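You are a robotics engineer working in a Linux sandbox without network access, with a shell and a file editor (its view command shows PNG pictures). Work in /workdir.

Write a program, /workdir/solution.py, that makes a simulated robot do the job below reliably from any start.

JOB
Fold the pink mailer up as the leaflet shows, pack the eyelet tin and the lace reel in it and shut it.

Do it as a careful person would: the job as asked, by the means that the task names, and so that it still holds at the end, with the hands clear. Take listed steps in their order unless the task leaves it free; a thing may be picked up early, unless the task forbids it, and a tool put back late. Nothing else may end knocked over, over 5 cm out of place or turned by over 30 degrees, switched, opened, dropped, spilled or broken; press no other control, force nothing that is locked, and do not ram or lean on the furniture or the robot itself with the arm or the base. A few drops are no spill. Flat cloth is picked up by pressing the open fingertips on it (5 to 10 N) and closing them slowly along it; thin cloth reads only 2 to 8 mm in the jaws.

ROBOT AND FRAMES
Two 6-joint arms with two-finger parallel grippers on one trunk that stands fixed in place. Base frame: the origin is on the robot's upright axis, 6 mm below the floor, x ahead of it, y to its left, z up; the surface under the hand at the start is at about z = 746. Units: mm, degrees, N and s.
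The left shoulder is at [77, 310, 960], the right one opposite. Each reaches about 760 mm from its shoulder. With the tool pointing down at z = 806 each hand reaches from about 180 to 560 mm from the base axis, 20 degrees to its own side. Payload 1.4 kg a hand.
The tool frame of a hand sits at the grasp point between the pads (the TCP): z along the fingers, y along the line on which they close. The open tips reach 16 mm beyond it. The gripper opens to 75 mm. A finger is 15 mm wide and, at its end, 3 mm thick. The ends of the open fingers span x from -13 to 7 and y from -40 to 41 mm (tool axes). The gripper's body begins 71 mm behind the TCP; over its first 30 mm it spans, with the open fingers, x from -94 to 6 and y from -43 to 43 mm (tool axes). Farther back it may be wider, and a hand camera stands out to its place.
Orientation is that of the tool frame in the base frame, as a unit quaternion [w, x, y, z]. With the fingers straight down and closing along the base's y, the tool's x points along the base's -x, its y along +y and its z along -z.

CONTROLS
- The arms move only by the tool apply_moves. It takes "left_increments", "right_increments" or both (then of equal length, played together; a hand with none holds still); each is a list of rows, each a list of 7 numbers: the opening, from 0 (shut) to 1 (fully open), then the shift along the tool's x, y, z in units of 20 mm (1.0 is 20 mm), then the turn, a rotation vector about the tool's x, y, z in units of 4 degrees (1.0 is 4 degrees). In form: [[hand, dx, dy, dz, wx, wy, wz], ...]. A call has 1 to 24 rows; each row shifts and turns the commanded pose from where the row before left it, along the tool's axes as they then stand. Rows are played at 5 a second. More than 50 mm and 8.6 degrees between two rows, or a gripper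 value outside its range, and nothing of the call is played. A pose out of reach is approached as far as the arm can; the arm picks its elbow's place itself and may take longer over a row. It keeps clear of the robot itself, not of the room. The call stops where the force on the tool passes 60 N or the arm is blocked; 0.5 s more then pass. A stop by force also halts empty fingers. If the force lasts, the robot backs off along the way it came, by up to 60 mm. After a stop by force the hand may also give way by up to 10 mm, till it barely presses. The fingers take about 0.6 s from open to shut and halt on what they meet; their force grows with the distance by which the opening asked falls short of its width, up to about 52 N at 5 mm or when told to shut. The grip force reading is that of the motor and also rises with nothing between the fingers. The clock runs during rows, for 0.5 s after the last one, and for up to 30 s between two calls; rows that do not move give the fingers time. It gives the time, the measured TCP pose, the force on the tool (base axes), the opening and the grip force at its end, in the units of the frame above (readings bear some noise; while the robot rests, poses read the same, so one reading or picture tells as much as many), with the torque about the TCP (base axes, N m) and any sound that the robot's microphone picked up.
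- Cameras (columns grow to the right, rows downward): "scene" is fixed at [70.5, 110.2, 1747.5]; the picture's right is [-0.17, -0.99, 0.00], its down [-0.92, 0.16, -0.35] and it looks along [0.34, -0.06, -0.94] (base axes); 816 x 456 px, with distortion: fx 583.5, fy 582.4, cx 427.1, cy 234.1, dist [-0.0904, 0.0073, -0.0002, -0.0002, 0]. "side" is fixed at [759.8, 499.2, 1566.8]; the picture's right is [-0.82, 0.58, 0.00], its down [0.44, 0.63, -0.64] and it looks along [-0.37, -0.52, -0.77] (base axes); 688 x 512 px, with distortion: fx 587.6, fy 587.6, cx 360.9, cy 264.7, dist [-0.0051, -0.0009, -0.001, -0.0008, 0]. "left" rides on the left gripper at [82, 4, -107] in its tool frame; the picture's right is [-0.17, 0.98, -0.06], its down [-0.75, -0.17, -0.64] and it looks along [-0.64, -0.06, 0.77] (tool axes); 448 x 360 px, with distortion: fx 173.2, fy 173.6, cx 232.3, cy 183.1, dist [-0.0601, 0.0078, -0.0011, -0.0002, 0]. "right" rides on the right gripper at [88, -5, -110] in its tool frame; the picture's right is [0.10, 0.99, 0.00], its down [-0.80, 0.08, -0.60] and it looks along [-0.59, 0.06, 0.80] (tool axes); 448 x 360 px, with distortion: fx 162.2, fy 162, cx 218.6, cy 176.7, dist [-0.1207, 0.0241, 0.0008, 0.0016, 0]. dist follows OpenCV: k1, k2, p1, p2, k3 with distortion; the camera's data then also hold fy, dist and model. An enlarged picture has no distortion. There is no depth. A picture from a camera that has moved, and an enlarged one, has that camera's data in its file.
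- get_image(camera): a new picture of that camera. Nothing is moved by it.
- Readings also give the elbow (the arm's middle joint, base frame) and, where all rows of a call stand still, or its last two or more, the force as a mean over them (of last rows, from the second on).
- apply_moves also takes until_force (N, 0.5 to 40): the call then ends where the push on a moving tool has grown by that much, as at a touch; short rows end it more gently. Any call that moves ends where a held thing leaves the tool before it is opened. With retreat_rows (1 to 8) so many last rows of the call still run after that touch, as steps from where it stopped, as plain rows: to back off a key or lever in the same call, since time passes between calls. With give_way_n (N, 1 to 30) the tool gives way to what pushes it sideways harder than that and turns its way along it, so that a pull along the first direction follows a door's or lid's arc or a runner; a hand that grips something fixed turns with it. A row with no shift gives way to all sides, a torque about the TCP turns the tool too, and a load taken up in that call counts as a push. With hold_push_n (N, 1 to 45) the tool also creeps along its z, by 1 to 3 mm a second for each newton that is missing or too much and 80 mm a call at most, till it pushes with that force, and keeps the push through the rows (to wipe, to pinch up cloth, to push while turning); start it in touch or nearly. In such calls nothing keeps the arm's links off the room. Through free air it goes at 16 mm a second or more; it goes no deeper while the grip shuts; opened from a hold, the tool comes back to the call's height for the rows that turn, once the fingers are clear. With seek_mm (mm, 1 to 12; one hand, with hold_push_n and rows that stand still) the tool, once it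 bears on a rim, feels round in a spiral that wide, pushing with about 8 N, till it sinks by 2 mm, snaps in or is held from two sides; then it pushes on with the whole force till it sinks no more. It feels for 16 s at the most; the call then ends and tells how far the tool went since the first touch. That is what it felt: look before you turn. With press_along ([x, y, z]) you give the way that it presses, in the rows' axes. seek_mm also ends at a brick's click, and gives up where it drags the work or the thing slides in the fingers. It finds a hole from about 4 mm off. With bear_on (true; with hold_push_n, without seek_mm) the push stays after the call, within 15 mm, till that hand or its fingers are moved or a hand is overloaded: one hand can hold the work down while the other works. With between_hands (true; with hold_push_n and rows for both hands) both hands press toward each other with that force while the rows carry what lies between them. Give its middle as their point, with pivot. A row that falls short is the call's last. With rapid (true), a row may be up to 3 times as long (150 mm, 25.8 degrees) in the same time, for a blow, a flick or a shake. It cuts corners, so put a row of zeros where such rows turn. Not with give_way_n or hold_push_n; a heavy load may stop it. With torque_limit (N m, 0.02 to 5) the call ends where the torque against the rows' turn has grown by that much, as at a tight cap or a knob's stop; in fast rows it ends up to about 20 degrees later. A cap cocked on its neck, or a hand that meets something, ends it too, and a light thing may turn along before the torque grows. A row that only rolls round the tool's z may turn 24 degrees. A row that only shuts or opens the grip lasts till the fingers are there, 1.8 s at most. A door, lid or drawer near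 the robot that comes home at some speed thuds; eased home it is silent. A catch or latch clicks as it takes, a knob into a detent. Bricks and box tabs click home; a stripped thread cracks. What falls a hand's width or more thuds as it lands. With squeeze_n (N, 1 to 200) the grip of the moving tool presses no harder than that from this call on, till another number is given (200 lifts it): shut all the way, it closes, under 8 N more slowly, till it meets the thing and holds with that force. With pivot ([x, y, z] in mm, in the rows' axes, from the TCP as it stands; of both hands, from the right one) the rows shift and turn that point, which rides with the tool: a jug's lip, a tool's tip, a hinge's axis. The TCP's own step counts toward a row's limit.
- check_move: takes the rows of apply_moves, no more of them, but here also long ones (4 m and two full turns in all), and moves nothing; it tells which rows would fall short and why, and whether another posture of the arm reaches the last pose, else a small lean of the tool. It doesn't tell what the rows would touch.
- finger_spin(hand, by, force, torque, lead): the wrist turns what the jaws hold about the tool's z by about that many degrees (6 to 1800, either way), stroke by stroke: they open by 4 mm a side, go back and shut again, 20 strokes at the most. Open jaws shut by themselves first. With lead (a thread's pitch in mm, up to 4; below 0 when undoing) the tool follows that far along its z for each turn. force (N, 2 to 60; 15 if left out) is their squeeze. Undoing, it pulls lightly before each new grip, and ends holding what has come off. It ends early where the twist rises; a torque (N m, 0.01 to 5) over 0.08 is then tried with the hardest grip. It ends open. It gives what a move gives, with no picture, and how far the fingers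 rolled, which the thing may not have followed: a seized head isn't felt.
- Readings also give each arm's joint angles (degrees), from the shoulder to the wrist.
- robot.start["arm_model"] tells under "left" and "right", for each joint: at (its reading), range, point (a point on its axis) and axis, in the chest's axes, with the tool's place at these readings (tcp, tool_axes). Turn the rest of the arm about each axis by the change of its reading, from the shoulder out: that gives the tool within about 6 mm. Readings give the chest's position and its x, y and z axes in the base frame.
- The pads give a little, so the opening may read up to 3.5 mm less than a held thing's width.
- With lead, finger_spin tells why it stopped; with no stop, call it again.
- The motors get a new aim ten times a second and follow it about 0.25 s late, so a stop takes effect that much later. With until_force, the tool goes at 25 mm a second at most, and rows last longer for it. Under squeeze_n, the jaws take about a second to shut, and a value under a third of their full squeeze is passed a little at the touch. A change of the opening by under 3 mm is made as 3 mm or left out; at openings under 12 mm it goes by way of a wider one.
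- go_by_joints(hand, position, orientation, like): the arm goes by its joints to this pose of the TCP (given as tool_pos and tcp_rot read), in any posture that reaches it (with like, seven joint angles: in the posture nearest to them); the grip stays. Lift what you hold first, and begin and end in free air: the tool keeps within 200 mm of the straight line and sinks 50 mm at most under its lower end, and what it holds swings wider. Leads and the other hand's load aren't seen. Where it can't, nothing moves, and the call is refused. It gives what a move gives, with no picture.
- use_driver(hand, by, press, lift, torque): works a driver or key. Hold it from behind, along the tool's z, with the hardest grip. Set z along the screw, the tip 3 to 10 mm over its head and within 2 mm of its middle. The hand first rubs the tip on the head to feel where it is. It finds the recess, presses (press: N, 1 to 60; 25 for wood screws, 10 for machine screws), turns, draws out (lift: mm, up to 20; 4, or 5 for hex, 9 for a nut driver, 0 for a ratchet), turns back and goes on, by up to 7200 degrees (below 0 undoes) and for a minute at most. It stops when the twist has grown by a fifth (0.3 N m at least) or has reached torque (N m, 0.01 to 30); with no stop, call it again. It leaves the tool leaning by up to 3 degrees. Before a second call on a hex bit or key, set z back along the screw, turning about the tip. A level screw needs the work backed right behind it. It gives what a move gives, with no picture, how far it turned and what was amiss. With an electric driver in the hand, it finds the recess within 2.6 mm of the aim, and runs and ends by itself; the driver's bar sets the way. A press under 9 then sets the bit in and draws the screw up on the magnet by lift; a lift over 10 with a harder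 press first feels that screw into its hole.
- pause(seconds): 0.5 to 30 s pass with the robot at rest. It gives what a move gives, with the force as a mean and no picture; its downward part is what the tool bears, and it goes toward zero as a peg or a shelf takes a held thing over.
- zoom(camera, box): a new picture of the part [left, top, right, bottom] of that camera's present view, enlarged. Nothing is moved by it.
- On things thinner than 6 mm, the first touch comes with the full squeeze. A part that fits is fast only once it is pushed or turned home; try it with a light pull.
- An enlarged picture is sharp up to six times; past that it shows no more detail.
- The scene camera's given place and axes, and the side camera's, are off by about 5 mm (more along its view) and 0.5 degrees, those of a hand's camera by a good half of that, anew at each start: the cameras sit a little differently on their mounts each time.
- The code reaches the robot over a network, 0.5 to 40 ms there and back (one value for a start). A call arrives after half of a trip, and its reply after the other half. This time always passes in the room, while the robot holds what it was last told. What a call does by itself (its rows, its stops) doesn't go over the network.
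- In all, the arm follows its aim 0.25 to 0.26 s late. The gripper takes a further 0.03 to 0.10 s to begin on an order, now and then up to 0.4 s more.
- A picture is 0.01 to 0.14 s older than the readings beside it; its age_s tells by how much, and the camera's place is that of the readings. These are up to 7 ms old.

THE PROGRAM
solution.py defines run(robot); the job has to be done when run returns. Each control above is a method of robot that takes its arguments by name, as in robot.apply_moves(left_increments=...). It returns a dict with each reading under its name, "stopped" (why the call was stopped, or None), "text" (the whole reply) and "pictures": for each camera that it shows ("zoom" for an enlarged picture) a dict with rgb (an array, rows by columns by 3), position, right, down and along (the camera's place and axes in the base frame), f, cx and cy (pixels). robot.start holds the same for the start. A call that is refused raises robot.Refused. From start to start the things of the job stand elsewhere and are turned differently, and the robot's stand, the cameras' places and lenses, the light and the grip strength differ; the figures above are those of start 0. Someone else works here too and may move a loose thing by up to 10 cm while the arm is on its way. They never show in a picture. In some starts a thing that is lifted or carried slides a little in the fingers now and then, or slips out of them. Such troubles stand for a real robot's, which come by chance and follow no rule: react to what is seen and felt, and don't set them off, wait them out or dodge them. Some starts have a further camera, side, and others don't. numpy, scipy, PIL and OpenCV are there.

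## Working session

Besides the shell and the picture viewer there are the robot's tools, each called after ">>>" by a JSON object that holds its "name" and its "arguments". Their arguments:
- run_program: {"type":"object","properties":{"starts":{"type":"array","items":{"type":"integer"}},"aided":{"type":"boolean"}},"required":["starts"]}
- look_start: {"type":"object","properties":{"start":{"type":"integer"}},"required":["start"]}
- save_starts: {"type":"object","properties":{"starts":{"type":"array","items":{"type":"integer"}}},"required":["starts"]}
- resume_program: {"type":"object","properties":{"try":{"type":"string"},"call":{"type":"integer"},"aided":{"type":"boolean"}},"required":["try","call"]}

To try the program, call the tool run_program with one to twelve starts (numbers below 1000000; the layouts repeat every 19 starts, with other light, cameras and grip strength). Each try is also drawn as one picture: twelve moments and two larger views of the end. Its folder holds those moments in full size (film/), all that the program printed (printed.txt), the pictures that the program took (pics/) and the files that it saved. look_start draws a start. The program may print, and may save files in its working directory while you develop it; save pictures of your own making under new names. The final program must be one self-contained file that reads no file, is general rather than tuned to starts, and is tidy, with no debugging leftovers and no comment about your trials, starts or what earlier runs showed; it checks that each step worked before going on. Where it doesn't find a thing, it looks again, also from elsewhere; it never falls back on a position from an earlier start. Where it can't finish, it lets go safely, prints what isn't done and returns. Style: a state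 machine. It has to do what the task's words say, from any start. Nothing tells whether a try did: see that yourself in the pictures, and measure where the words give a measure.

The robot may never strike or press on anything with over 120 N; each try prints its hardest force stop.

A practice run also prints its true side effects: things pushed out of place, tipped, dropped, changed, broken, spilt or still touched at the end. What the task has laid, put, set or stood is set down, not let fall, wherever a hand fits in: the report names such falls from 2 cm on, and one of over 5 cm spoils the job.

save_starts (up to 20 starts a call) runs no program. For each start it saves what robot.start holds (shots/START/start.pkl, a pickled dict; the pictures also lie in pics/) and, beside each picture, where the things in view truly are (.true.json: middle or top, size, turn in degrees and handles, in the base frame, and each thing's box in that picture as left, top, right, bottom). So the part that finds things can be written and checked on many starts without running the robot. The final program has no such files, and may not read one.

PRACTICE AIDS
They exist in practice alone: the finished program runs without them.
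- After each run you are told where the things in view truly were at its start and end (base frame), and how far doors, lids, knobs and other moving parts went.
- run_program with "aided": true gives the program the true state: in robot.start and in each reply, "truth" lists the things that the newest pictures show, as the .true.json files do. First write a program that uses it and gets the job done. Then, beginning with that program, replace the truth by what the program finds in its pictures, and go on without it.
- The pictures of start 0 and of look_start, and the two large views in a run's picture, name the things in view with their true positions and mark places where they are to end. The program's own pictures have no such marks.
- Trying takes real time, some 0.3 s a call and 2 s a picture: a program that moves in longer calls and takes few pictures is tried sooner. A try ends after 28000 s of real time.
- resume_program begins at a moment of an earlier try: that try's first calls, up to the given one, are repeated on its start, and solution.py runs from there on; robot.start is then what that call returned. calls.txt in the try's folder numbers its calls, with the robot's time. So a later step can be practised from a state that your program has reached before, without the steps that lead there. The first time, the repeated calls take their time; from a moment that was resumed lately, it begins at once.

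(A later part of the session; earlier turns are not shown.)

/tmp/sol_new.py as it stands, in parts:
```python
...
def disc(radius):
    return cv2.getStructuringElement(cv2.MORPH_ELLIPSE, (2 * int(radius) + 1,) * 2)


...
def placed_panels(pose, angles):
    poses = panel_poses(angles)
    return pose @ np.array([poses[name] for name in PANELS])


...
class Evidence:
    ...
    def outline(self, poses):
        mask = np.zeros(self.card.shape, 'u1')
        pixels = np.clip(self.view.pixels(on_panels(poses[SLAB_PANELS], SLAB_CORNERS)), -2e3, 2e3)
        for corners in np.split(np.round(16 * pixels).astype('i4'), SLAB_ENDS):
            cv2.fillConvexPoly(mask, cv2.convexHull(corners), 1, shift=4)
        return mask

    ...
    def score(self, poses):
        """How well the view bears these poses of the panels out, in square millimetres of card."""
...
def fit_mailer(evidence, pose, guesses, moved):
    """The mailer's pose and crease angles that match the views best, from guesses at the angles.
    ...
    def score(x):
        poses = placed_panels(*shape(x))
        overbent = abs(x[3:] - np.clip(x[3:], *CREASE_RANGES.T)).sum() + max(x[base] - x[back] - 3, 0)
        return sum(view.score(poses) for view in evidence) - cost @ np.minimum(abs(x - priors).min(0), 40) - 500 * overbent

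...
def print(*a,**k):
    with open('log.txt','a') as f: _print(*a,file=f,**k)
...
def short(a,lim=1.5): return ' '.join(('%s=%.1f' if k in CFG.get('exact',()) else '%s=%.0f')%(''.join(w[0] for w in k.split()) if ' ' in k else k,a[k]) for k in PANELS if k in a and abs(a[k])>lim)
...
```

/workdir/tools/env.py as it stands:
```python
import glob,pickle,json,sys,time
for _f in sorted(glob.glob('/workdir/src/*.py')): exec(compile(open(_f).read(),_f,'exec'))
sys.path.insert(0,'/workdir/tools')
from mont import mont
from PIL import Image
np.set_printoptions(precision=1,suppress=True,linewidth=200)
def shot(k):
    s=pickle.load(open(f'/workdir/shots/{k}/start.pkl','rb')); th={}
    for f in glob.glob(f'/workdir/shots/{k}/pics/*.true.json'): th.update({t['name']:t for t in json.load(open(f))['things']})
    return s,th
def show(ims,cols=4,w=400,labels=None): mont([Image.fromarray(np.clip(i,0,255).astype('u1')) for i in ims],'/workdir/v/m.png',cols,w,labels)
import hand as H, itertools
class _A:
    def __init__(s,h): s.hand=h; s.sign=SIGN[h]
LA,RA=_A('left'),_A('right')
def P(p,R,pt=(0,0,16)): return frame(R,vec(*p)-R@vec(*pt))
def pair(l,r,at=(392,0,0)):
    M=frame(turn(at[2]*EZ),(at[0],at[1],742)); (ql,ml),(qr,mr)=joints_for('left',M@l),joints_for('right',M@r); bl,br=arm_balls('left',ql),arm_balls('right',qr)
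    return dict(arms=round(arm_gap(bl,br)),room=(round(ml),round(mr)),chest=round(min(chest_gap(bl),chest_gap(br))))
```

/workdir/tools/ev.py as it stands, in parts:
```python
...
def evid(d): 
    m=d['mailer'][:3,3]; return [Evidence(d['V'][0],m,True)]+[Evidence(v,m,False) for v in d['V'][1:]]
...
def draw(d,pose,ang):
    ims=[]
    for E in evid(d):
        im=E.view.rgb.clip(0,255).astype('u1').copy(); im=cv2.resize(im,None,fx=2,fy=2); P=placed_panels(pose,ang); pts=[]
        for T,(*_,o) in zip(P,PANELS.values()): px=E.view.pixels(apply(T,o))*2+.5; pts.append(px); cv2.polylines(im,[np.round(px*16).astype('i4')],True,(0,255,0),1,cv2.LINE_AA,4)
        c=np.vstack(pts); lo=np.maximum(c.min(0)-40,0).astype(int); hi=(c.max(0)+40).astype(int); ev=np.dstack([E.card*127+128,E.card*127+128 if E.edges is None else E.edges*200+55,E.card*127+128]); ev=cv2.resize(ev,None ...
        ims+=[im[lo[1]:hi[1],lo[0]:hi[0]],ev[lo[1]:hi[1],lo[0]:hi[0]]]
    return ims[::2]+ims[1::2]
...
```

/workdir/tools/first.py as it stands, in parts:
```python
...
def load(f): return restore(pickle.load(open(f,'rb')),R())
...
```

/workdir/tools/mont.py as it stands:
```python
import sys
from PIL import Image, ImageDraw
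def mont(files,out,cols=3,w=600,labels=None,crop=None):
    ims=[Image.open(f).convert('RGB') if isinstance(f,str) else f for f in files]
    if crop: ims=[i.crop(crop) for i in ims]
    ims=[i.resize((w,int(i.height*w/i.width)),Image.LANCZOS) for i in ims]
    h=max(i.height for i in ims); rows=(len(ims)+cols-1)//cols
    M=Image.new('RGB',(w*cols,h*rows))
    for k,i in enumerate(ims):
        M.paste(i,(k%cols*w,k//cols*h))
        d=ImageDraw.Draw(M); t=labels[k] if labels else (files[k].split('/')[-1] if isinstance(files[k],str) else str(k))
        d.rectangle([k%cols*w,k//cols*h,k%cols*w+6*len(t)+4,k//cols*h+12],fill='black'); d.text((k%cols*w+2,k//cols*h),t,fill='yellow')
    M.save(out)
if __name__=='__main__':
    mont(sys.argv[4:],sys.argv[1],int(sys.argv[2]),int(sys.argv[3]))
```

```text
truly, parts that move: pink mailer right inner wall turns from 90 (shut) to 0 (open) degrees: -0 at the start, -0 to 109.7 on the way, 92.4 at the end; pink mailer right wall top turns from 90 (shut) to 0 (open) degrees: -0 at the start, -0.1 to 98.3 on the way, 86.9 at the end; pink mailer right front ear turns from 90 (shut) to 0 (open) degrees: -0 at the start, -25.5 to 172 on the way, 89.7 at the end; pink mailer right outer wall turns from 90 (shut) to 0 (open) degrees: -0 at the start, -0 to 90.6 on the way, 89.6 at the end; pink mailer right back ear turns from 90 (shut) to 0 (open) degrees: 0 at the start, 0 to 172 on the way, 89.7 at the end; pink mailer left inner wall turns from 90 (shut) to 0 (open) degrees: -0 at the start, -0 to 108.8 on the way, 84.6 at the end; pink mailer left wall top turns from 90 (shut) to 0 (open) degrees: -0 at the start, -0 to 97.3 on the way, 94.7 at the end; pink mailer left outer wall turns from 90 (shut) to 0 (open) degrees: -0 at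 the start, -0 to 91.3 on the way, 89.6 at the end
left: [] front=89 back=91 lid=92 flap=88 lfe=89 lbe=89 lw=89 lo=90 lt=95 li=85 rfe=90 rbe=90 rw=95 ro=90 rt=87 ri=92

start 75: the program ran to its end; ended at 1040 s after 484 calls; force stops 0; side effects: none; picture: runs/118_start75/film.png
truly, at the start (base frame, mm): pink mailer middle [304.0, 71.0, 734.0], turned -125.0 degrees; eyelet tin middle [524.0, 195.0, 742.0], turned -126.0 degrees; pink mailer inside top [307.0, 69.0, 736.0], turned -125.0 degrees; lace reel middle [372.0, -297.0, 742.0], turned 16.0 degrees; pink mailer right back ear middle [312.0, -52.0, 734.0], turned to 0.0 degrees (shut 90.0, open 0.0); pink mailer right lid wing middle [381.0, -92.0, 734.0], turned to 0.0 degrees (shut 90.0, open 0.0); pink mailer right wall top middle [221.0, -45.0, 734.0], turned to -0.0 degrees (shut 90.0, open 0.0); pink mailer right outer wall middle [241.0, -18.0, 734.0], turned to -0.0 degrees (shut 90.0, open 0.0); pink mailer right inner wall middle [202.0, -72.0, 734.0], turned to -0.0 degrees (shut 90.0, open 0.0); spacer strip middle [313.0, 451.0, 744.0], turned 23.0 degrees; pink mailer back wall middle [369.0, 26.0, 734.0], turned to -0.0 degrees (shut 90.0, open 0.0); pink mailer lid middle [432.0, -19.0, 734.0], turned to -0.0 degrees (shut 90.0, open 0.0); spacer strip middle [325.0, 502.0, 744.0], turned 8.0 degrees; board rest middle [334.0, 545.0, 738.0], turned -10.0 degrees; spacer strip middle [361.0, 536.0, 744.0], turned -10.0 degrees; book page middle [298.0, 338.0, 747.0], turned -105.0 degrees
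truly, at the end (base frame, mm): pink mailer middle [385.0, -12.0, 734.0], turned -90.0 degrees; eyelet tin middle [392.0, 18.0, 745.0], turned 173.0 degrees; pink mailer inside top [389.0, -12.0, 736.0], turned -90.0 degrees; lace reel middle [387.0, -43.0, 745.0], turned 8.0 degrees; book page middle [388.0, 314.0, 747.0], turned -105.0 degrees; board rest middle [343.0, 326.0, 738.0], turned -105.0 degrees; pink mailer left wall top middle [385.0, 63.0, 795.0], turned to 94.9 degrees (shut 90.0, open 0.0); pink mailer right wall top middle [384.0, -88.0, 796.0], turned to 87.4 degrees (shut 90.0, open 0.0); pink mailer left outer wall middle [385.0, 66.0, 765.0], turned to 89.6 degrees (shut 90.0, open 0.0); pink mailer left back ear middle [412.0, 63.0, 763.0], turned to 89.4 degrees (shut 90.0, open 0.0); pink mailer right outer wall middle [384.0, -91.0, 765.0], turned to 89.5 degrees (shut 90.0, open 0.0); pink mailer left inner wall middle [385.0, 59.0, 765.0], turned to 84.4 degrees (shut 90.0, open 0.0); pink mailer right back ear middle [411.0, -88.0, 763.0], turned to 89.4 degrees (shut 90.0, open 0.0); thumb nut middle [544.0, 310.0, 739.0], turned 60.0 degrees; pink mailer left lid wing middle [387.0, 52.0, 771.0], turned to 97.3 degrees (shut 90.0, open 0.0); pink mailer left front ear middle [357.0, 63.0, 764.0], turned to 89.4 degrees (shut 90.0, open 0.0)
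truly, parts that move: pink mailer right back ear turns from 90 (shut) to 0 (open) degrees: 0 at the start, 0 to 172 on the way, 89.4 at the end; pink mailer right lid wing turns from 90 (shut) to 0 (open) degrees: 0 at the start, -0.9 to 168.8 on the way, 98.3 at the end; pink mailer right wall top turns from 90 (shut) to 0 (open) degrees: -0 at the start, -0 to 98.6 on the way, 87.4 at the end; pink mailer right outer wall turns from 90 (shut) to 0 (open) degrees: -0 at the start, -0 to 90.7 on the way, 89.5 at the end; pink mailer right inner wall turns from 90 (shut) to 0 (open) degrees: -0 at the start, -0 to 108.8 on the way, 91.9 at the end; pink mailer back wall turns from 90 (shut) to 0 (open) degrees: -0 at the start, -0.1 to 91.3 on the way, 91.3 at the end; pink mailer lid turns from 90 (shut) to 0 (open) degrees: -0 at the start, -5.4 to 91.5 on the way, 91.5 at the end; pink mailer left front ear turns from 90 (shut) to 0 (open) degrees: -0 at the start, -21.9 to 172 on the way, 89.4 at the end
left: [] front=89 back=91 lid=92 flap=88 lfe=89 lbe=89 lw=97 lo=90 lt=95 li=84 rfe=89 rbe=89 rw=98 ro=90 rt=87 ri=92
```

```bash
cd /workdir; python3 tools/sum.py 118_start39 150; python3 tools/sum.py 118_start66 290;  python3 tools/sum.py 118_start41
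```

```text
## 118_start39 left: ['lock the left inner wall'] front=84 back=46 lfe=100 lbe=91 lo=46 lt=53 rfe=94 rbe=82
159 fold R back ear (349,-48,-14) rbe=104; 178 raise back (349,-48,-14) back=21 flap=-4 rbe=88; 191 raise back (349,-48,-14) back=37; 204 lift front (361,-47,-13) base=-1 front=47 back=38; 216 steady back (361,-48,-13) back=39 | (410,-50,5); 229 shift | (L,15) (411,-48,6) lw=-4 | (410,-30,0) m=2; 237 shift | (L,15) (412,-30,1) | (420,-50,0) m=5; 245 stand front up (412,-30,1) front=84; 256 fold R front ear (409,-30,2) rfe=101 TRUE lw=0; 276 fold L front ear (409,-32,2) lfe=101 TRUE lw=0; 296 raise L outer (407,-37,1) lo=49 lt=51 li=4 TRUE lw=0; 313 lock L inner (456,-7,36) front=42 back=43 rbe=78 rw=-14 ri=-16 TRUE front=84 back=90 rw=0 POSE [-58 6 1] -33 tilt 0 !! has slid away in hold_back_wall>glance (402,-36,4) back=43 lo=48 lt=52 li=3 rbe=84; 327 lock L inner (456,-9,37) front=42 back=38 lw=10 rw=-16 ri=-16 TRUE front=84 back=90 lw=0 rbe=73 rw=0 POSE [-54 10 1] -33 tilt 0 !! has slid away in hold_back_wall>glance (405,-32,4) back=45 lo=47 lt=54 li=2 | (420,-50,0); 341 shift | (R,None) (421,-48,0); 350 lock L inner (473,-19,43) front=42 back=39 lt=44 ri=-16 TRUE front=83 back=90 rbe=75 POSE [-57 14 1] -41 tilt 0 !! has slid away in hold_back_wall>glance (419,-46,2) back=44 lo=47 lt=57 li=-4 | (440,-50,0); 364 shift | (R,None) (438,-49,1) | (440,-50,0); 373 lock L inner (485,-19,45) front=42 back=40 lt=47 rw=26 ri=-16 TRUE front=84 back=90 rbe=76 rw=0 POSE [-57 12 1] -42 tilt 0 !! has slid away in hold_back_wall>glance (433,-49,3) back=44 lo=49 lt=51 li=-0 POSE [3 -1 0] 0 tilt 0 | (440,-30,-20); 387 shift | (R,None) (441,-31,-20) | (440,-30,-20); 396 lock L inner (490,-20,46) back=41 lw=-10 rfe=85 ri=-16 TRUE back=90 rfe=94 rbe=76 POSE [-43 31 1] -63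 tilt 0 !! has slid away in hold_back_wall>glance (435,-28,-16) back=45 lo=48 lt=58 li=-5; 410 end
## 118_start66 left: ['raise the right outer wall'] front=88 back=88 lfe=90 lbe=90 lo=90 lt=87 li=92 rfe=102 rbe=99 ro=40 rt=57
291 lock L inner (405,-78,10) back=89 ro=12 TRUE rbe=75 ro=0 [click] (403,-76,11) back=85 lo=89 lt=93 li=101 | (410,-30,0); 311 shift | (L,None) (405,-30,-0); 320 press L tab home (402,-30,1) back=89 rfe=110 TRUE lid=-0 rfe=98 rbe=74 (402,-30,1) back=86; 336 raise R outer (402,-27,2) rbe=94 ro=48 rt=-1 ri=-14; 353 raise R outer (398,-31,1) ro=45 rt=0 ri=-8; 370 raise R outer (399,-37,2) ro=45 rt=-3 ri=-5 POSE [-0 3 0] -1 tilt 0 | (390,-30,0); 387 raise R outer (402,-44,0) ro=45 rt=-1 ri=-6 POSE [-0 3 0] -0 tilt 0; 404 end
## 118_start41 left: ['stand the front wall up'] front=52 back=38 lbe=102 rbe=90
0 find blank (366,-94,-0) reel 0.91 [603 -359] 1 tin 0.79 [592 99] 148; 58 move eyelet tin aside | L h-12 l38 w40 a20 to [600 230] -10 (366,-94,-0); 69 fold a first ear | ((R,(40,65),0,0),0) (368,-97,1) lbe=2 rbe=102 | (340,-30,0) m=4; 87 shift | (R,0) (343,-28,-0) | (340,-30,0) m=4; 95 fold L back ear (344,-30,-2) lbe=112 TRUE lbe=102; 113 raise back (344,-33,-3) back=22 | (350,-70,0); 125 shift | (R,0) (351,-70,-0); 133 raise back (350,-73,-1) back=36 lbe=100 TRUE lw=0; 144 lift front (372,-74,-0) base=-0 front=46 back=37 | (360,-30,5); 155 shift | (R,0) (361,-33,4); 163 steady back (361,-38,4) back=41 | (400,-90,10) m=7; 174 shift | (R,0) (397,-90,10); 182 stand front up (409,-100,18) front=48; 193 stand front up (421,-108,23) front=50; 205 stand front up (437,-115,29) front=50 | (360,-30,5); 217 stand front up (450,-120,33) front=53; 229 end
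```

```bash
cd /workdir && for k in 55; do python3 tools/sum.py 118_start$k 340; done; for k in 51 52 42 46 40 54; do echo "## $k" $(grep MARK runs/118_start$k/log.txt | sed -E 's/MARK ([0-9]+) (.*) t=.*/\2/' | grep -v '^shift\|^end' | sort | uniq -c | awk '$1>1' | tr -s ' ' | tr '\n' ';') shifts $(grep -c 'MARK.*shift' runs/118_start$k/log.txt) $(grep -E '^[a-z ]+: ' runs/118_start$k/log.txt | cut -c1-90 | tr '\n' ';'); done; cat src/c_tfit.py
```

```text
## 118_start55 left: [] front=89 back=91 lid=92 flap=88 lfe=89 lbe=89 lw=134 lo=90 lt=95 li=84 rfe=89 rbe=89 rw=98 ro=90 rt=88 ri=91
349 lock R inner (410,-26,3) back=88 ro=91 rt=90 ri=95; 368 press R tab home [click] (410,-27,3) back=89; 377 pack eyelet tin | L h-8 l35 w43 a0 m=-12 | L h-8 l30 w43 a0 to [490 230] 8 m=-12 (410,-26,3); 388 pack eyelet tin | L h-9 l35 w43 a0 (410,-26,3); 402 pack lace reel | R h1 l35 w52 a0 (410,-27,3); 416 fold L wing (409,-26,3) lw=116 TRUE lw=100; 436 fold R wing (416,-27,3) rw=100 TRUE lw=100; 455 crease tuck flap (415,-26,3) flap=54 rbe=108 TRUE lw=100 | (390,-30,0); 469 shift | (L,None) (390,-27,1) TRUE lw=100; 478 shut lid [stopped in row 4 (R hand): held thing L tool; (389,-28,0) lid=87 flap=103; 502 press lid home (389,-28,1) lid=86; 509 end
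## 51 2 raise the back wall; 3 shut the lid; 2 stand the lid up; shifts 5 shut the lid: the card does not give way to the right finger;
## 52 4 raise the back wall; 3 shut the lid; shifts 4 shut the lid: the card does not give way to the right finger;shut the lid: the card does not give way to the right finger;
## 42 2 calibrate anew; 2 fold a first ear; 2 move the lace reel aside; 2 pack the eyelet tin; 2 press the right tab home; 2 raise the back wall; shifts 8
## 46 2 raise the back wall; 2 shut the lid; shifts 10 shut the lid: the card does not give way to the right finger;
## 40 2 raise the back wall; shifts 7
## 54 2 fold a first ear; 2 raise the back wall; shifts 3


# ---------------------------------------------------------------- seeing how the mailer is folded

CUT_POINTS, CUT_NORMALS, CUT_PANELS = blank_rim(1.2)
SLAB_CORNERS = np.vstack(SLABS)
SLAB_PANELS = np.repeat(range(len(SLABS)), [len(slab) for slab in SLABS])
SLAB_ENDS = np.cumsum([len(slab) for slab in SLABS])[:-1]
CREASE_RANGE = {'base': (-2, 90), 'back': (-3, 93), 'lid': (-12, 95), 'outer': (-3, 92), 'top': (-5, 99)}
CREASE_RANGES = np.array([CREASE_RANGE.get(name.split()[-1], (-16, 150)) for name in PANELS])


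def placed_panels(pose, angles):
    poses = panel_poses(angles)
    return pose @ np.array([poses[name] for name in PANELS])


def on_panels(poses, points):
    return np.einsum('nij,nj->ni', poses[:, :3, :3], points) + poses[:, :3, 3]


def hidden(points, eye, poses):
    """Which points have a panel between them and the eye."""
    eyes = np.einsum('pi,pij->pj', eye - poses[:, :3, 3], poses[:, :3, :3])[:, None]
    rays = (points - eye) @ poses[:, :3, :3]
    share = -eyes[..., 2] / (rays[..., 2] + 1e-9)
    panels = sample(BLANK_PANELS, np.round(BLANK_PLAN.cells(eyes + share[..., None] * rays)))
    return ((panels == np.arange(1, len(poses) + 1)[:, None]) & (share > 0) & (share < 0.996)).any(0)


class Evidence:
    """What a view tells of the mailer: where it shows pink card and, from above, the card's fluted cut edges."""

    def __init__(self, view, middle, from_above):
        self.view, self.edges = view, None
        around = Plan(middle[:2] - 260, middle[:2] + 260, 8).pixels(view, middle[2])
        around, (red, green, blue) = around[view.holds(around)], cv2.split(view.rgb)
        redness = np.log((red + 20) / (green + 20)) + 0.35 * np.log((262 - green) / (262 - red))
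        brownness = np.log((green + 20) / (blue + 20))
        redness -= np.percentile(sample(redness, around), 35)
        brownness -= np.percentile(sample(brownness, around), 40)
        self.card = np.clip((redness - 4 * np.maximum(brownness - 0.025, 0) - 0.17) / 0.08, -1, 1)
        telling = np.clip(4 * green / np.median(sample(green, around)) - 1.2, 0.1, 1)
        self.card = np.maximum(self.card, -telling * ~binary_fill_holes(self.card > 0))
        self.worth = (1 if from_above else 0.4) * (np.linalg.norm(view.pose[:3, 3] - middle) / view.focal[0]) ** 2
        if from_above:
            self.edges = np.clip(np.sqrt(abs(cv2.cornerMinEigenVal(np.log(green + 25), 5))) / 0.1 - 0.25, -1, 1)

    def outline(self, poses):
        mask = np.zeros(self.card.shape, 'u1')
        pixels = np.clip(self.view.pixels(on_panels(poses[SLAB_PANELS], SLAB_CORNERS)), -2e3, 2e3)
        for corners in np.split(np.round(16 * pixels).astype('i4'), SLAB_ENDS):
            cv2.fillConvexPoly(mask, cv2.convexHull(corners), 1, shift=4)
        return mask

    def fill(self, poses):
        """How surely there is card all over the outline of these panels, from -1 to 1."""
        return cv2.mean(self.card, self.outline(poses))[0]

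    def score(self, poses):
        """How well the view bears these poses of the panels out, in square millimetres of card."""
        mask = self.outline(poses)
        score = self.worth * cv2.mean(self.card, mask)[0] * cv2.countNonZero(mask)
        if self.edges is not None:
            eye, points = self.view.pose[:3, 3], on_panels(poses[CUT_PANELS], CUT_POINTS)
            facing = ((on_panels(poses[CUT_PANELS], CUT_POINTS + CUT_NORMALS) - points) * unit(eye - points)).sum(1)
            points, facing = points[facing > 0], facing[facing > 0]
            pixels = self.view.pixels(points)
            seen = self.view.holds(pixels) & ~hidden(points, eye, poses)
            pixels, facing = pixels[seen], facing[seen]
            crowd = np.maximum(1 - cdist(pixels, pixels) / 6, 0).sum(1)
            score += 50 * sample(self.edges, pixels) @ (facing / crowd) if seen.any() else 0
        return score


def climb(score, start, spread, rounds):
    """Seeks the highest score near a start: tries points round it, and draws their spread after the best ones."""
    chance, best = np.random.default_rng(0), (score(start), start)
    mean, shape = start, np.diag(spread ** 2)
    for _ in range(rounds):
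        steps = chance.multivariate_normal(0 * start, shape, 10)
        tried = sorted(((score(x), x) for x in mean + np.vstack([steps, -steps])), key=lambda pair: -pair[0])
        steps = np.array([x for _, x in tried[:5]]) - mean
        mean, shape = mean + steps.mean(0), 0.72 * shape + 0.04 * steps.T @ steps
        best = max(best, tried[0], key=lambda pair: pair[0])
    return best[1]


def fit_mailer(evidence, pose, guesses, moved):
    """The mailer's pose and crease angles that match the views best, from guesses at the angles.

    The moved creases may be at any angle.
    """
    names = list(PANELS)
    priors = np.array([[0, 0, 0, *map(guess.get, names)] for guess in guesses])
    middle = on_panels(placed_panels(pose, guesses[0])[SLAB_PANELS], SLAB_CORNERS).mean(0)
    cost = vec(0, 0, 0, *(0.3 if name in moved else 6 for name in names))
    base, back, *free = [3 + names.index(name) for name in ('base', 'back', *moved)]

    def shape(x):
        return frame(origin=(*x[:2], 0)) @ about(middle, x[2] * EZ) @ pose, dict(zip(names, x[3:]))

    def score(x):
        poses = placed_panels(*shape(x))
        overbent = abs(x[3:] - np.clip(x[3:], *CREASE_RANGES.T)).sum() + max(x[base] - x[back] - 3, 0)
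        return sum(view.score(poses) for view in evidence) - cost @ np.minimum(abs(x - priors).min(0), 40) - 500 * overbent

    def scan(x, axes, *ranges):
        steps = [np.eye(len(x))[axes].T @ step for step in itertools.product(*ranges)]
        return max([x] + [x + step for step in steps], key=score)

    def refine(x, axes, spread, rounds):
        basis = np.eye(len(x))[axes]
        spreads = spread * np.r_[1, 1, 0.7, [1.5] * (len(axes) - 3)]
        return x + climb(lambda step: score(x + step @ basis), 0 * spreads, spreads, rounds) @ basis

    def locate(prior, yaw, tipped):
        x = np.r_[0, 0, yaw, tipped, prior[4:]]
        for step in (64, 32, 32, 16, 16, 8, 4):
            x = scan(x, [0, 1, 2], (-step, 0, step), (-step, 0, step), (-step / 2, 0, step / 2))
        return x

    starts = [(priors[0], yaw, 0) for yaw in (-60, 60)]
    for prior in np.unique(priors, axis=0):
        starts += [(prior, 0, share * prior[back]) for share in ((0, 0.5, 1) if 10 < prior[back] < 70 else (0,))]
    x = max(itertools.starmap(locate, starts), key=score)
    for spread in (4, 2):
        for axis in free:
            x = scan(x, [axis], np.arange(-12, 150, 4) - x[axis])
        for pair in itertools.combinations(free, 2) if spread > 2 else ():
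            x = scan(x, list(pair), *(np.arange(0, 121, 12) - x[axis] for axis in pair))
        x = scan(x, [base], vec(0, x[back] * (x[back] < 70)) - x[base])
        x = refine(x, sorted({0, 1, 2, back, *free, *[base] * int(x[base] > 5)}), spread, 12)
        for axis in range(4, len(x)):
            x = scan(x, [axis], spread * vec(-7, -5, -3, -2, -1, 1, 2, 3, 5, 7))
    return shape(refine(x, [0, 1, 2] + free, 0.7, 6))
```

```bash
cd /workdir && ls tools; for f in $(grep -l 'look_' tools/*.py); do echo "== $f"; head -c 1500 $f; done | head -70; ls runs/118_start39/look_* runs/118_start66/look_* | tail -n 100 | xargs -n1 basename | tr '\n' ' ' | sed 's/look_//g; s/.pkl//g'
```

```text
calchk.py
cols.py
cols2.py
ed.py
env.py
ev.py
ev2.py
ev3.py
evshow.py
first.py
flatfit.py
gl.py
gl2.py
grid.py
hand.py
looks.py
map.py
mock.py
mock2.py
mont.py
sum.py
t1.py
t10.py
t11.py
t12.py
t13.py
t14.py
t15.py
t16.py
t17.py
t18.py
t19.py
t2.py
t20.py
t21.py
t22.py
t23.py
t3.py
t4.py
t5.py
t6.py
t7.py
t8.py
t9.py
tin.py
tr.py
window.py
== tools/cols.py
exec(open('/workdir/tools/ev.py').read().split("if __name__")[0])
import glob
def get(f):
    d=load(f)
    if 'moved' not in d or d['T'].get('pink mailer',{}).get('tilt',0)>3: return
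    ang=dict(d['angles'],**d['true'])
    if '077_start4/look_280' in f: ang['front']=45; ang['back']=40
    elif not {'front','back'}<=set(d['true']) and ('front' in d['moved'] or 'back' in d['moved'] or 'start4' in f): return
    P=placed_panels(d['pose'],ang); out=[]; r=np.random.default_rng(0)
    for i,E in enumerate(evid(d)):
        m=E.outline(P); v=E.view; mid=d['pose'][:3,3]
        fg=cv2.erode(m,disc(6))>0; bg=(cv2.dilate(m,disc(40))>0)&(cv2.dilate(m,disc(6))==0)
        around=Plan(mid[:2]-260,mid[:2]+260,8).pixels(v,mid[2]); around=sample(v.rgb,around[v.holds(around)])
        if fg.sum()<100: continue
        out.append((f,i,r.choice(v.rgb[fg],400),r.choice(v.rgb[bg],400),r.choice(around,600)))
    return out
fs=[]
for dd in sorted(glob.glob('runs/*_start*')):
    l=sorted(glob.glob(dd+'/look_*.pkl')); fs+=l[::max(1,len(l)//6)]
fs+=['runs/077_start4/look_280.pkl']*3
R=[o for r in mp.Pool(2).map(get,fs) if r for o in r]
pickle.dump(R,open('v/cols.pkl','wb')); print(len(fs),len(R),{r[0].split('/')[1][4:] for r in R})
== tools/cols2.py
exec(open('/workdir/tools/env.py').read())
R=[r for r in pickle.load(open('v/cols.pkl','rb')) if not any(k in r[0] for k in ('081_start11/look_327','065_start19/look_305','077_start7/look_434','077_start1/look_585','077_start1/look_423','079_start1/','082_start1/'))]
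FG,BG,AR=(np.array([r[k] for r in R]).astype('f8') for k in (2,3,4))
def old(c,ar,p=None):
    ch=lambda c:(c[...,0]-c[...,1]+1.2*np.minimum(c[...,2]-c[...,1],0))/(c[...,0]+c[...,1]+30)
    return np.clip((ch(c)-np.percentile(ch(ar),35,axis=1)[:,None]-.06)/.04,-1,1)
def new(c,ar,p):
    k,top,sl,b0,th,w,off=p
    sh=lambda c:np.log(c+off)-k*np.log(top-c)
    t=lambda c:np.stack([sh(c)[...,0]-sh(c)[...,1],0*c[...,0],np.log((c[...,2]+off)/(c[...,1]+off))],-1)
    d=t(c)-np.stack([np.percentile(t(ar)[...,0],35,axis=1),0*ar[:,0,0],np.percentile(t(ar)[...,2],60,axis=1)],-1)[:,None]
    return np.clip((d[...,0]+sl*np.minimum(d[...,2]-b0,0)-th)/w,-1,1)
def loss(f,p):
    g=np.median(AR[...,1],axis=1)[:,None]; lit=FG[...,1]>.45*g
    a=((1-f(FG,AR,p))/2*lit).sum(1)/np.maximum(lit.sum(1),1); b=((1+f(BG,AR,p))/2).mean(1); return a,b
def rep(f,p):
    a,b=loss(f,p); print(p,'miss %.4f false %.4f'%(a.mean(),b.mean()),'worst miss',[(R[i][0][5:].replace('look_','')[:-4],R[i][1],round(a[i],2)) for i in a.argsort()[::-1][:4]],'false',[(R[i][0][5:].replace('look_','')[:-4],R[i][1],round(b[i],2)) for i in b.argsort()[::-1][:4]])
np.set_printoptions(precision=3,legacy='1.25')
rep(old,None)
from scipy.optimize import minimize
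full=l== tools/ev.py
exec(open('/workdir/tools/looks.py').read())
import multiprocessing as mp, os
cv2.setNumThreads(1)
def evid(d): 
    m=d['mailer'][:3,3]; return [Evidence(d['V'][0],m,True)]+[Evidence(v,m,False) for v in d['V'][1:]]
def spoil(d,f):
    if os.environ.get('SPOIL'):
        r=np.random.default_rng(int(f[-7:-4])); a=r.uniform(0,360); d['mailer']=frame(origin=(100*cos(a),100*sin(a),0))@d['mailer']@frame(turn(r.uniform(-30,30)*EZ))
def one(f):
    d=load(f); t=time.time(); spoil(d,f); E=evid(d); pose,ang=fit_mailer(E,d['mailer'],[d['angles'],d.get('seen',d['angles'])],d['moved']); e=inverse(d['pose'])@pose; p=inverse(d['pose'])@d['mailer']
    for h in HANDS:
        for a in (ang,d['true']):
            if h+' top' in d['true'] and h+' inner' in d['true']: a[h+' inner']+=a[h+' top']; a[h+' top']=0
    if np.hypot(*e[:2,3])<2 and abs(e[1,0])<.02 and all(abs(ang[k]-a)<5 for k,a in d['true'].items()): return
    return '%s prior %s err %s %.1f | %s | %.1fs'%(f[5:-4].replace('start','').replace('look_',''),p[:2,3].round(),e[:2,3],turn_of(e[:3,:3])[2],' '.join('%s%s %.0f/%.0f'%('*'*(k in d['moved']),''.join(w[0] for w in k.split()) if ' ' in k else k,ang[k],a) for k,a in d['true'].items() if abs(ang[k]-a)>3.5),time.time()-t)
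def draw(d,pose,ang):
    ims=[]
    for E in evid(d):
        im=E.view.rgb.clip(0,255).astype('u1').copy(); im=cv2.resize(im,None,fx=2,fy=2); P=placed_panels(pose,ang); pts=[]
        for T,(*_,o) in zip(P,PANELS.values()): px=E.view.pixels(apply(T,o))*2+.5; pts.== tools/ev2.py
"""refit all looks whose prior was sane; stats"""
exec(open('/workdir/tools/ev.py').read().split("if __name__")[0])
import glob
def two(f):
    d=load(f)
058 069 087 096 104 159 178 191 204 216 229 237 245 256 276 296 313 320 327 334 341 350 357 364 373 380 387 396 403 410 058 069 087 096 151 170 181 192 204 215 223 234 254 274 291 298 311 320 327 336 353 370 387 404 
```

```bash
cd /workdir && tail -c 700 tools/ev.py; echo; echo ==; cat tools/ev3.py; echo ==; cat tools/evshow.py; echo ==; cat tools/looks.py
```

```text
ue,(0,255,0),1,cv2.LINE_AA,4)
        c=np.vstack(pts); lo=np.maximum(c.min(0)-40,0).astype(int); hi=(c.max(0)+40).astype(int); ev=np.dstack([E.card*127+128,E.card*127+128 if E.edges is None else E.edges*200+55,E.card*127+128]); ev=cv2.resize(ev,None,fx=2,fy=2)
        ims+=[im[lo[1]:hi[1],lo[0]:hi[0]],ev[lo[1]:hi[1],lo[0]:hi[0]]]
    return ims[::2]+ims[1::2]
if __name__=='__main__':
    if sys.argv[1]=='show':
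        d=load(sys.argv[2]); pose,ang=fit_mailer(evid(d),d['mailer'],[d['angles'],d.get('seen',d['angles'])],d['moved']); print(short(ang)); print(short(d['true'])); show(draw(d,pose,ang),3,450)
    else:
        for l in mp.Pool(2).imap(one,sys.argv[1:]):
            if l: print(l)

==
"""refit looks that follow a sane look; prints mismatches, old -> new. args: try dirs; env STEP= subsample of good ones"""
exec(open('/workdir/tools/ev.py').read().split("if __name__")[0])
import glob,re
def quality(E,P):
    x=E[0]; m=x.outline(P); pink=(x.card>0).astype('u1'); n,lab=cv2.connectedComponents(pink); own=np.isin(lab,np.unique(lab[(m>0)&(pink>0)]))
    return [cv2.mean(x.card,m)[0],(own&(cv2.dilate(m,np.ones((5,5)))==0)).sum()/m.sum()]+[cv2.mean(x.card,x.outline(P))[0] for x in E[1:]]
def two(a):
    f,mk,oldbad=a; d=load(f); seen=d.get('seen') or pickle.load(open(mk,'rb'))['job']['angles']
    t=time.time(); E=evid(d); pose,ang=fit_mailer(E,d['mailer'],[d['angles'],seen],d['moved']); P=placed_panels(pose,ang); e=inverse(d['pose'])@P[0]; t=time.time()-t
    return f,e[:2,3],np.degrees(np.arctan2(-e[0,1],e[1,1])),quality(E,P),{k:(round(ang[k]),round(a)) for k,a in d['true'].items() if abs(ang[k]-a)>8 and not(85<a<92 and 'ear' in k) and not('wing' in k and a<2) and k.split()[-1] not in('top','inner')},t,oldbad,round(ang['base']),d['T']['pink mailer']['tilt']
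jobs=[]; k=0
for r in sys.argv[1:]:
    sane=True
    for l in open(r+'/log.txt'):
        if l.startswith('MARK'): mk='%s/mark_%03d.pkl'%(r,int(l.split()[1]))
        if l.startswith('  see'):
            m=re.search(r'POSE \[ *(\S+) +(\S+) +(\S+)\]',l); bad=bool(m) and (np.hypot(float(m[1]),float(m[2]))>12 or 'base=' not in l and float(m[3])>5); k+=1
            if sane and (bad or 'lid=1' in l or k%int(os.environ.get('STEP',1))==0): jobs.append(('%s/look_%03d.pkl'%(r,int(l.split()[1])),mk,bad))
            sane=not bad
R=mp.Pool(2).map(two,jobs,2); E=np.array([np.hypot(*r[1]) for r in R]); np.set_printoptions(precision=2)
print(len(R),'err pct',np.percentile(E,[50,90,97]),'q',np.percentile([r[3][:3] for r in R if np.hypot(*r[1])<4],[0,5,50,95,100],axis=0).T,'t',np.mean([r[5] for r in R]))
for r in R:
    if np.hypot(*r[1])>3 or abs(r[2])>2 or r[4] or r[6] or r[3][0]<.7 or r[3][1]>.05: print(r[0][5:-4].replace('start','').replace('look_',''),'WASBAD'*int(r[6]),r[1].round(),round(r[2]),np.array(r[3]),r[4],*r[7:] if r[8] else ())
==
exec(open('/workdir/tools/ev.py').read().split("if __name__")[0])
ims=[]
for a in sys.argv[1:]:
    r,s,n,i=a.split(':'); d=load('runs/%s_start%s/look_%03d.pkl'%(r,s,int(n))); E=evid(d)[int(i)]
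    ims+=[E.view.rgb.astype('u1'),np.dstack([E.card*127+128]*3)]
show(ims,4,280)
==
exec(open('/workdir/tools/env.py').read())
def load(f):
    d=pickle.load(open(f,'rb')); d['V']=[View(dict(v,rgb=cv2.imdecode(v['rgb'],1)),v['pose']) for v in d['views']]
    TRUE={'pink mailer '+k.replace('wing','lid wing').replace('outer','outer wall').replace('inner','inner wall').replace('top','wall top').replace('flap','tuck flap')+(' wall' if k in('front','back') else ''):k for k in PANELS}
    d['all']={k:t['now'] for n,t in d['T'].items() if (k:=TRUE.get(n)) and 'now' in t}; return d
def short(a,lim=1.5): return ' '.join('%s=%.0f'%(''.join(w[0] for w in k.split()) if ' ' in k else k,a[k]) for k in PANELS if k in a and abs(a[k])>lim)
```

```bash
cd /workdir && cat > tools/evcmp.py <<'E'
"""fit vs truth: scores and pictures. args run:start:n ..."""
exec(open('/workdir/tools/ev.py').read().split("if __name__")[0])
ims=[]
for a in sys.argv[1:]:
    r,s,n=a.split(':'); d=load('runs/%s_start%s/look_%03d.pkl'%(r,s,int(n))); E=evid(d); t=time.time()
    pose,ang=fit_mailer(E,d['mailer'],[d['angles'],d['seen']],d['moved']); T=dict(d['angles'],**d['true'])
    print(a,'%.0fs'%(time.time()-t),d['moved']); print(' prior',short(d['angles'])); print(' fit  ',short(ang),[round(e.score(placed_panels(pose,ang))) for e in E]); print(' true ',short(T),[round(e.score(placed_panels(d['pose'],T))) for e in E])
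    im=draw(d,d['pose'],T); ims+=[im[0],im[len(E)],im[len(E)-1],im[-1]]
show(ims,4,330)
E
python3 tools/evcmp.py 118:39:320 118:66:353
```

```text
118:39:320 3s ['back']
 prior front=84 back=89 lid=4 flap=-14 lfe=101 lbe=94 lw=-6 lo=49 lt=51 li=4 rfe=97 rbe=94 ro=4 ri=-4
 fit   front=42 back=43 lid=2 flap=-12 lfe=99 lbe=94 lw=-6 lo=45 lt=47 li=4 rfe=93 rbe=78 rw=-14 ro=-2 rt=-4 ri=-16 [49331, 5363]
 true  front=84 back=90 flap=-14 lfe=100 lbe=91 lw=-6 lo=49 lt=51 rfe=93 rbe=76 [33314, 11137]
118:66:353 4s ['right outer', 'right top', 'right inner']
 prior front=86 back=86 lid=6 flap=-6 lfe=102 lbe=98 lw=2 lo=89 lt=91 li=101 rfe=100 rbe=84 ro=50 rt=50 ri=5
 fit   front=88 back=86 lid=6 flap=-6 lfe=102 lbe=98 lo=89 lt=91 li=101 rfe=100 rbe=94 rw=2 ro=48 ri=-14 [34127, 14413, 13059]
 true  front=86 back=86 lid=6 flap=-6 lfe=102 lbe=98 lo=90 lt=87 li=101 rfe=100 rbe=84 ro=51 rt=57 [31560, 14305, 13524]
```

View /workdir/v/m.png

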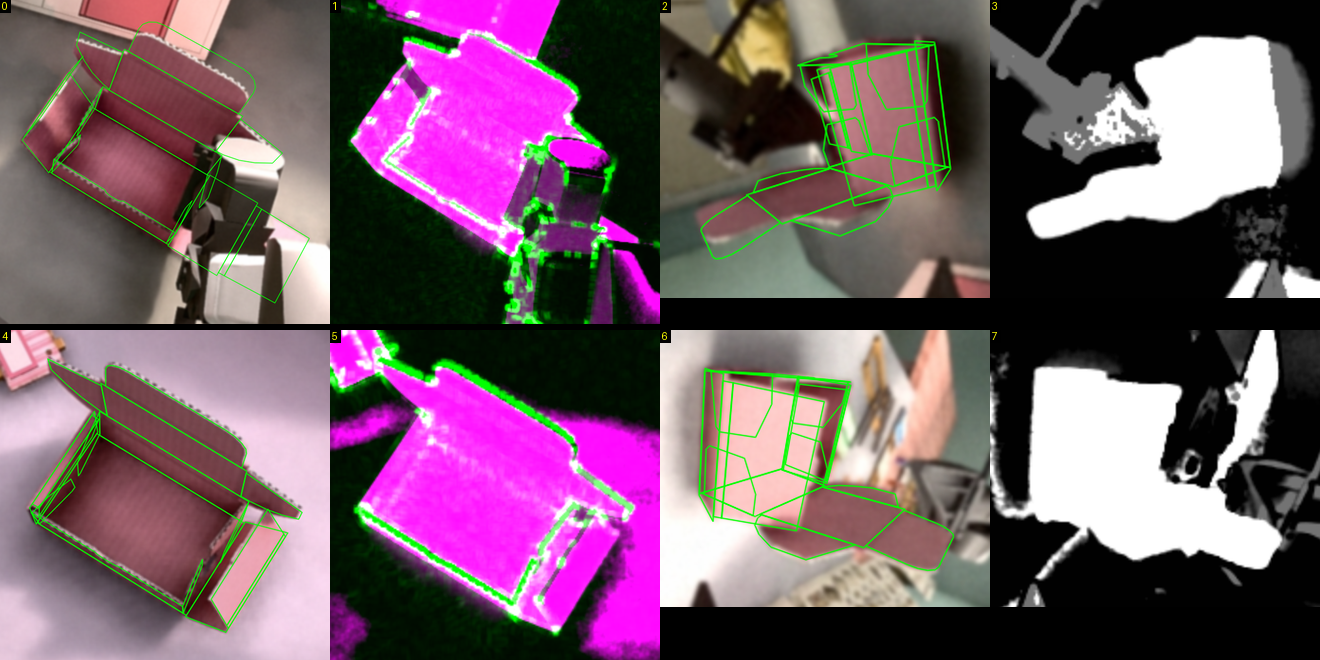

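```bash
cd /workdir && cat tools/env.py | head -20; python3 -c "import matplotlib" ; cat > /tmp/c.py <<'E'
exec(open('/workdir/tools/ev.py').read().split("if __name__")[0])
import glob
for f in ['runs/118_start66/look_353.pkl','runs/118_start39/look_313.pkl','runs/118_start55/look_349.pkl','runs/118_start41/look_182.pkl']:
    d=load(f); E=evid(d)[0]; P=placed_panels(d['pose'],dict(d['angles'],**d['true'])); m=E.outline(P); v=E.view
    fg=cv2.erode(m,disc(4))>0; bg=(cv2.dilate(m,disc(70))>0)&(cv2.dilate(m,disc(6))==0); print(f,v.rgb.shape)
    for n,k in (('bg',bg),('fg',fg)):
        c=v.rgb[k]; print(' ',n,*['%d/%d/%d(%d)'%(*np.median(c[s],0),s.sum()//100) for g in range(20,256,20) if (s:=abs(c[:,1]-g-10)<10).sum()>99])
E
python3 /tmp/c.py; sed -n 1,114p src/c_utable.py
```

```text
import glob,pickle,json,sys,time
for _f in sorted(glob.glob('/workdir/src/*.py')): exec(compile(open(_f).read(),_f,'exec'))
sys.path.insert(0,'/workdir/tools')
from mont import mont
from PIL import Image
np.set_printoptions(precision=1,suppress=True,linewidth=200)
def shot(k):
    s=pickle.load(open(f'/workdir/shots/{k}/start.pkl','rb')); th={}
    for f in glob.glob(f'/workdir/shots/{k}/pics/*.true.json'): th.update({t['name']:t for t in json.load(open(f))['things']})
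    return s,th
def show(ims,cols=4,w=400,labels=None): mont([Image.fromarray(np.clip(i,0,255).astype('u1')) for i in ims],'/workdir/v/m.png',cols,w,labels)
import hand as H, itertools
class _A:
    def __init__(s,h): s.hand=h; s.sign=SIGN[h]
LA,RA=_A('left'),_A('right')
def P(p,R,pt=(0,0,16)): return frame(R,vec(*p)-R@vec(*pt))
def pair(l,r,at=(392,0,0)):
    M=frame(turn(at[2]*EZ),(at[0],at[1],742)); (ql,ml),(qr,mr)=joints_for('left',M@l),joints_for('right',M@r); bl,br=arm_balls('left',ql),arm_balls('right',qr)
    return dict(arms=round(arm_gap(bl,br)),room=(round(ml),round(mr)),chest=round(min(chest_gap(bl),chest_gap(br))))
runs/118_start66/look_353.pkl (453, 816, 3)
  bg 72/51/49(2) 88/73/82(10) 105/89/100(15) 129/110/123(20) 156/133/150(41) 174/150/169(142) 189/166/186(121) 222/192/213(54) 241/208/230(132) 253/221/230(5)
  fg 80/31/35(21) 103/52/59(30) 118/66/74(69) 147/88/99(27) 165/107/114(2) 168/127/137(1) 226/154/162(3) 235/165/180(11)
runs/118_start39/look_313.pkl (453, 816, 3)
  bg 56/52/46(40) 79/74/69(77) 97/91/88(146) 115/109/104(126) 138/128/123(67) 162/150/141(46) 186/170/159(62) 207/189/178(135) 225/206/191(82) 254/229/115(4) 254/254/254(6)
  fg 129/56/68(2) 145/71/82(13) 178/90/105(12) 194/113/128(26) 207/129/145(190) 250/143/164(32) 253/171/184(8) 254/192/207(21) 254/213/228(91) 254/221/236(24)
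runs/118_start55/look_349.pkl (453, 816, 3)
  bg 61/36/30(1) 65/53/52(1) 76/70/71(14) 95/90/92(12) 118/113/117(21) 138/134/139(108) 154/150/156(217) 171/163/171(152)
  fg 77/30/40(21) 99/54/64(34) 109/63/73(52) 141/88/97(31) 159/111/120(5) 180/124/138(7) 172/147/152(1)
runs/118_start41/look_182.pkl (453, 816, 3)
  bg 35/27/21(9) 68/46/25(28) 95/70/51(19) 114/91/71(47) 120/112/99(108) 141/132/119(198) 158/149/134(211) 179/171/155(129) 204/185/164(47) 219/205/177(4) 241/229/199(1)
  fg 138/68/70(1) 149/90/88(1) 180/114/115(8) 206/133/137(60) 237/154/153(180) 251/165/165(163)


# ---------------------------------------------------------------- the table and the things on it

TABLE_PLAN = Plan((140, -560), (800, 560), 2)
CLUTTER_HEIGHT = 20
THING_HEIGHT = 17.5
Thing = namedtuple('Thing', 'match place yaw scale')


def slopes(image):
    """The slope of an image on a plan, along x and along y."""
    return np.stack([cv2.Sobel(image, -1, 0, 1), cv2.Sobel(image, -1, 1, 0)], -1) / 8


def distance_from(mask):
    """For each cell of the table's plan how far it is from a mask; below 0 within it."""
    outside, inside = (cv2.distanceTransform(part.astype('u1'), cv2.DIST_L2, 5) for part in (mask == 0, mask > 0))
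    return np.clip(outside - inside, -300, 300) * TABLE_PLAN.step


class Table:
    """Where the table top is bare, where other things stand on it, and where it ends."""

    def __init__(self, view, blank):
        self.height = blank[2, 3] - CARD / 2
        pixels = TABLE_PLAN.pixels(view, self.height)
        self.seen = view.holds(pixels)
        shades = np.log(sample(view.rgb, pixels) + 20)
        edges = np.linalg.norm(slopes(shades), axis=-1).max(-1) > 0.042
        edges = cv2.morphologyEx(edges.astype('u1'), cv2.MORPH_OPEN, np.ones((2, 2)))
        card = cv2.dilate(TABLE_PLAN.mask([apply(blank, outline) for *_, outline in PANELS.values()]), disc(4))
        smooth = cv2.morphologyEx((self.seen & (edges + card == 0)).astype('u1'), cv2.MORPH_OPEN, disc(4))
        parts = cv2.connectedComponents(smooth)[1]
        beside = (cv2.dilate(card, disc(10)) & smooth) > 0
        tint = shades - np.median(shades[beside], 0)
        bare = np.isin(parts, parts[beside & (np.ptp(tint, axis=-1) < 0.05) & (abs(tint[..., 1]) < 0.3)])
        under_base = np.round(TABLE_PLAN.cells(apply(blank, PANELS['base'][3]))).astype('i4')
        hull = cv2.convexHull(np.vstack([cv2.findNonZero(bare.astype('u1')).reshape(-1, 2), under_base]))
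        top = cv2.fillConvexPoly(np.zeros_like(card), hull, 1)
        self.from_edge = distance_from(top == 0)
        near_side = np.maximum.accumulate(top, 0) == 0
        clutter = self.seen & ~bare & ~near_side & (card == 0)
        self.clutter = cv2.morphologyEx(clutter.astype('u1'), cv2.MORPH_OPEN, disc(3))
        self.from_clutter = distance_from(self.clutter)

    def free(self, place):
        """Notes that what stands at a place is a thing of the job, not clutter."""
        self.clutter[np.linalg.norm(TABLE_PLAN.xy - place[:2], axis=-1) < 48] = 0
        self.clutter = cv2.morphologyEx(self.clutter, cv2.MORPH_OPEN, disc(3))
        self.from_clutter = distance_from(self.clutter)

    def look_up(self, distances, points):
        return sample(distances, np.clip(TABLE_PLAN.cells(points), 0, vec(*distances.shape[::-1]) - 1))

    def gaps(self, points):
        """How far points are from the clutter, which is taken to be the higher the wider it is."""
        beside = self.look_up(self.from_clutter, points)
        return beside + np.maximum(points[:, 2] - self.height - CLUTTER_HEIGHT, 0)

    def inset(self, points):
        return self.look_up(self.from_edge, points)


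def oval(half_length, half_width):
    angles = np.radians(np.arange(0, 360, 9))
    round_one = np.column_stack([np.cos(angles), np.sin(angles), 0 * angles])
    return round_one * (half_length, half_width, 0), unit(round_one * (half_width, half_length, 0))


# Outlines on a thing's top: points, outward normals, and whether it gets brighter (1), darker (-1) or either outward.
MARKINGS = {
    'lace reel': [(*oval(11.3, 11.3), 1), (*oval(25.8, 25.8), -1)],
    'eyelet tin': [(*oval(27.5, 18), -1), (*rim_of(vec((30, 21, 0), (-30, 21, 0), (-30, -21, 0), (30, -21, 0))), 0)],
}


def edge_ways(normals):
    """An edge's direction with its sense, and without it."""
    x, y = normals[..., 0], normals[..., 1]
    return np.stack([x, y, x * x - y * y, 2 * x * y], -1)


def marking(name, yaw, scale):
    """Points on a thing's outlines, and weights on the edge ways that are expected there."""
    rotation = turn(yaw * EZ).T
    weights = [edge_ways(normals @ rotation) * (sense, sense, 1 - abs(sense), 1 - abs(sense)) / (2 * len(normals))
               for _, normals, sense in MARKINGS[name]]
    return scale * np.vstack([points for points, *_ in MARKINGS[name]]) @ rotation, np.vstack(weights)


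def find_thing(view, table, name, middle=vec(470, 0), reach=560):
    """The best match for a thing within reach of a place. One that stands free counts for more."""
    plan = Plan(np.maximum(middle[:2] - reach, (120, -600)), np.minimum(middle[:2] + reach, (820, 600)), 2)
    top = table.height + THING_HEIGHT
    slope = slopes(np.log(sample(view.rgb[..., 1], plan.pixels(view, top)) + 20))
    steep = np.linalg.norm(slope, axis=-1, keepdims=True)
    ways = (edge_ways(unit(slope)) * steep / (steep + 0.02)).astype('f4')
    ring = cv2.circle(np.zeros((65, 65), 'f4'), (32, 32), 28, 1, 6)
    crowded = cv2.filter2D(sample(table.clutter, TABLE_PLAN.cells(plan.xy)).astype('f4'), -1, 0.3 * ring / ring.sum())
    found = []
    for yaw in range(0, 180, 12) if 'tin' in name else [0]:
        points, weights = marking(name, yaw, 1)
        template = np.zeros((41, 41, 4), 'f4')
        np.add.at(template, tuple(np.round(points[:, :2] / 2).astype(int).T + 20), weights)
        _, match, _, (column, row) = cv2.minMaxLoc(cv2.matchTemplate(ways, template, cv2.TM_CCORR) - crowded[20:-20, 20:-20])
        found.append((match, *plan.xy[row + 20, column + 20], yaw, 1))

    def score(x):
        points, weights = marking(name, x[2], np.clip(x[3], 0.88, 1.12))
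        return (sample(ways, plan.cells(points[:, :2] + x[:2])) * weights).sum() - sample(crowded, plan.cells([x]))[0]

    x = climb(score, vec(*max(found)[1:]), vec(1, 1, 3, 0.04), 10)
    return Thing(score(x), vec(*x[:2], table.height), x[2], np.clip(x[3], 0.88, 1.12))Traceback (most recent call last):
  File "<string>", line 1, in <module>
    import matplotlib
ModuleNotFoundError: No module named 'matplotlib'
```

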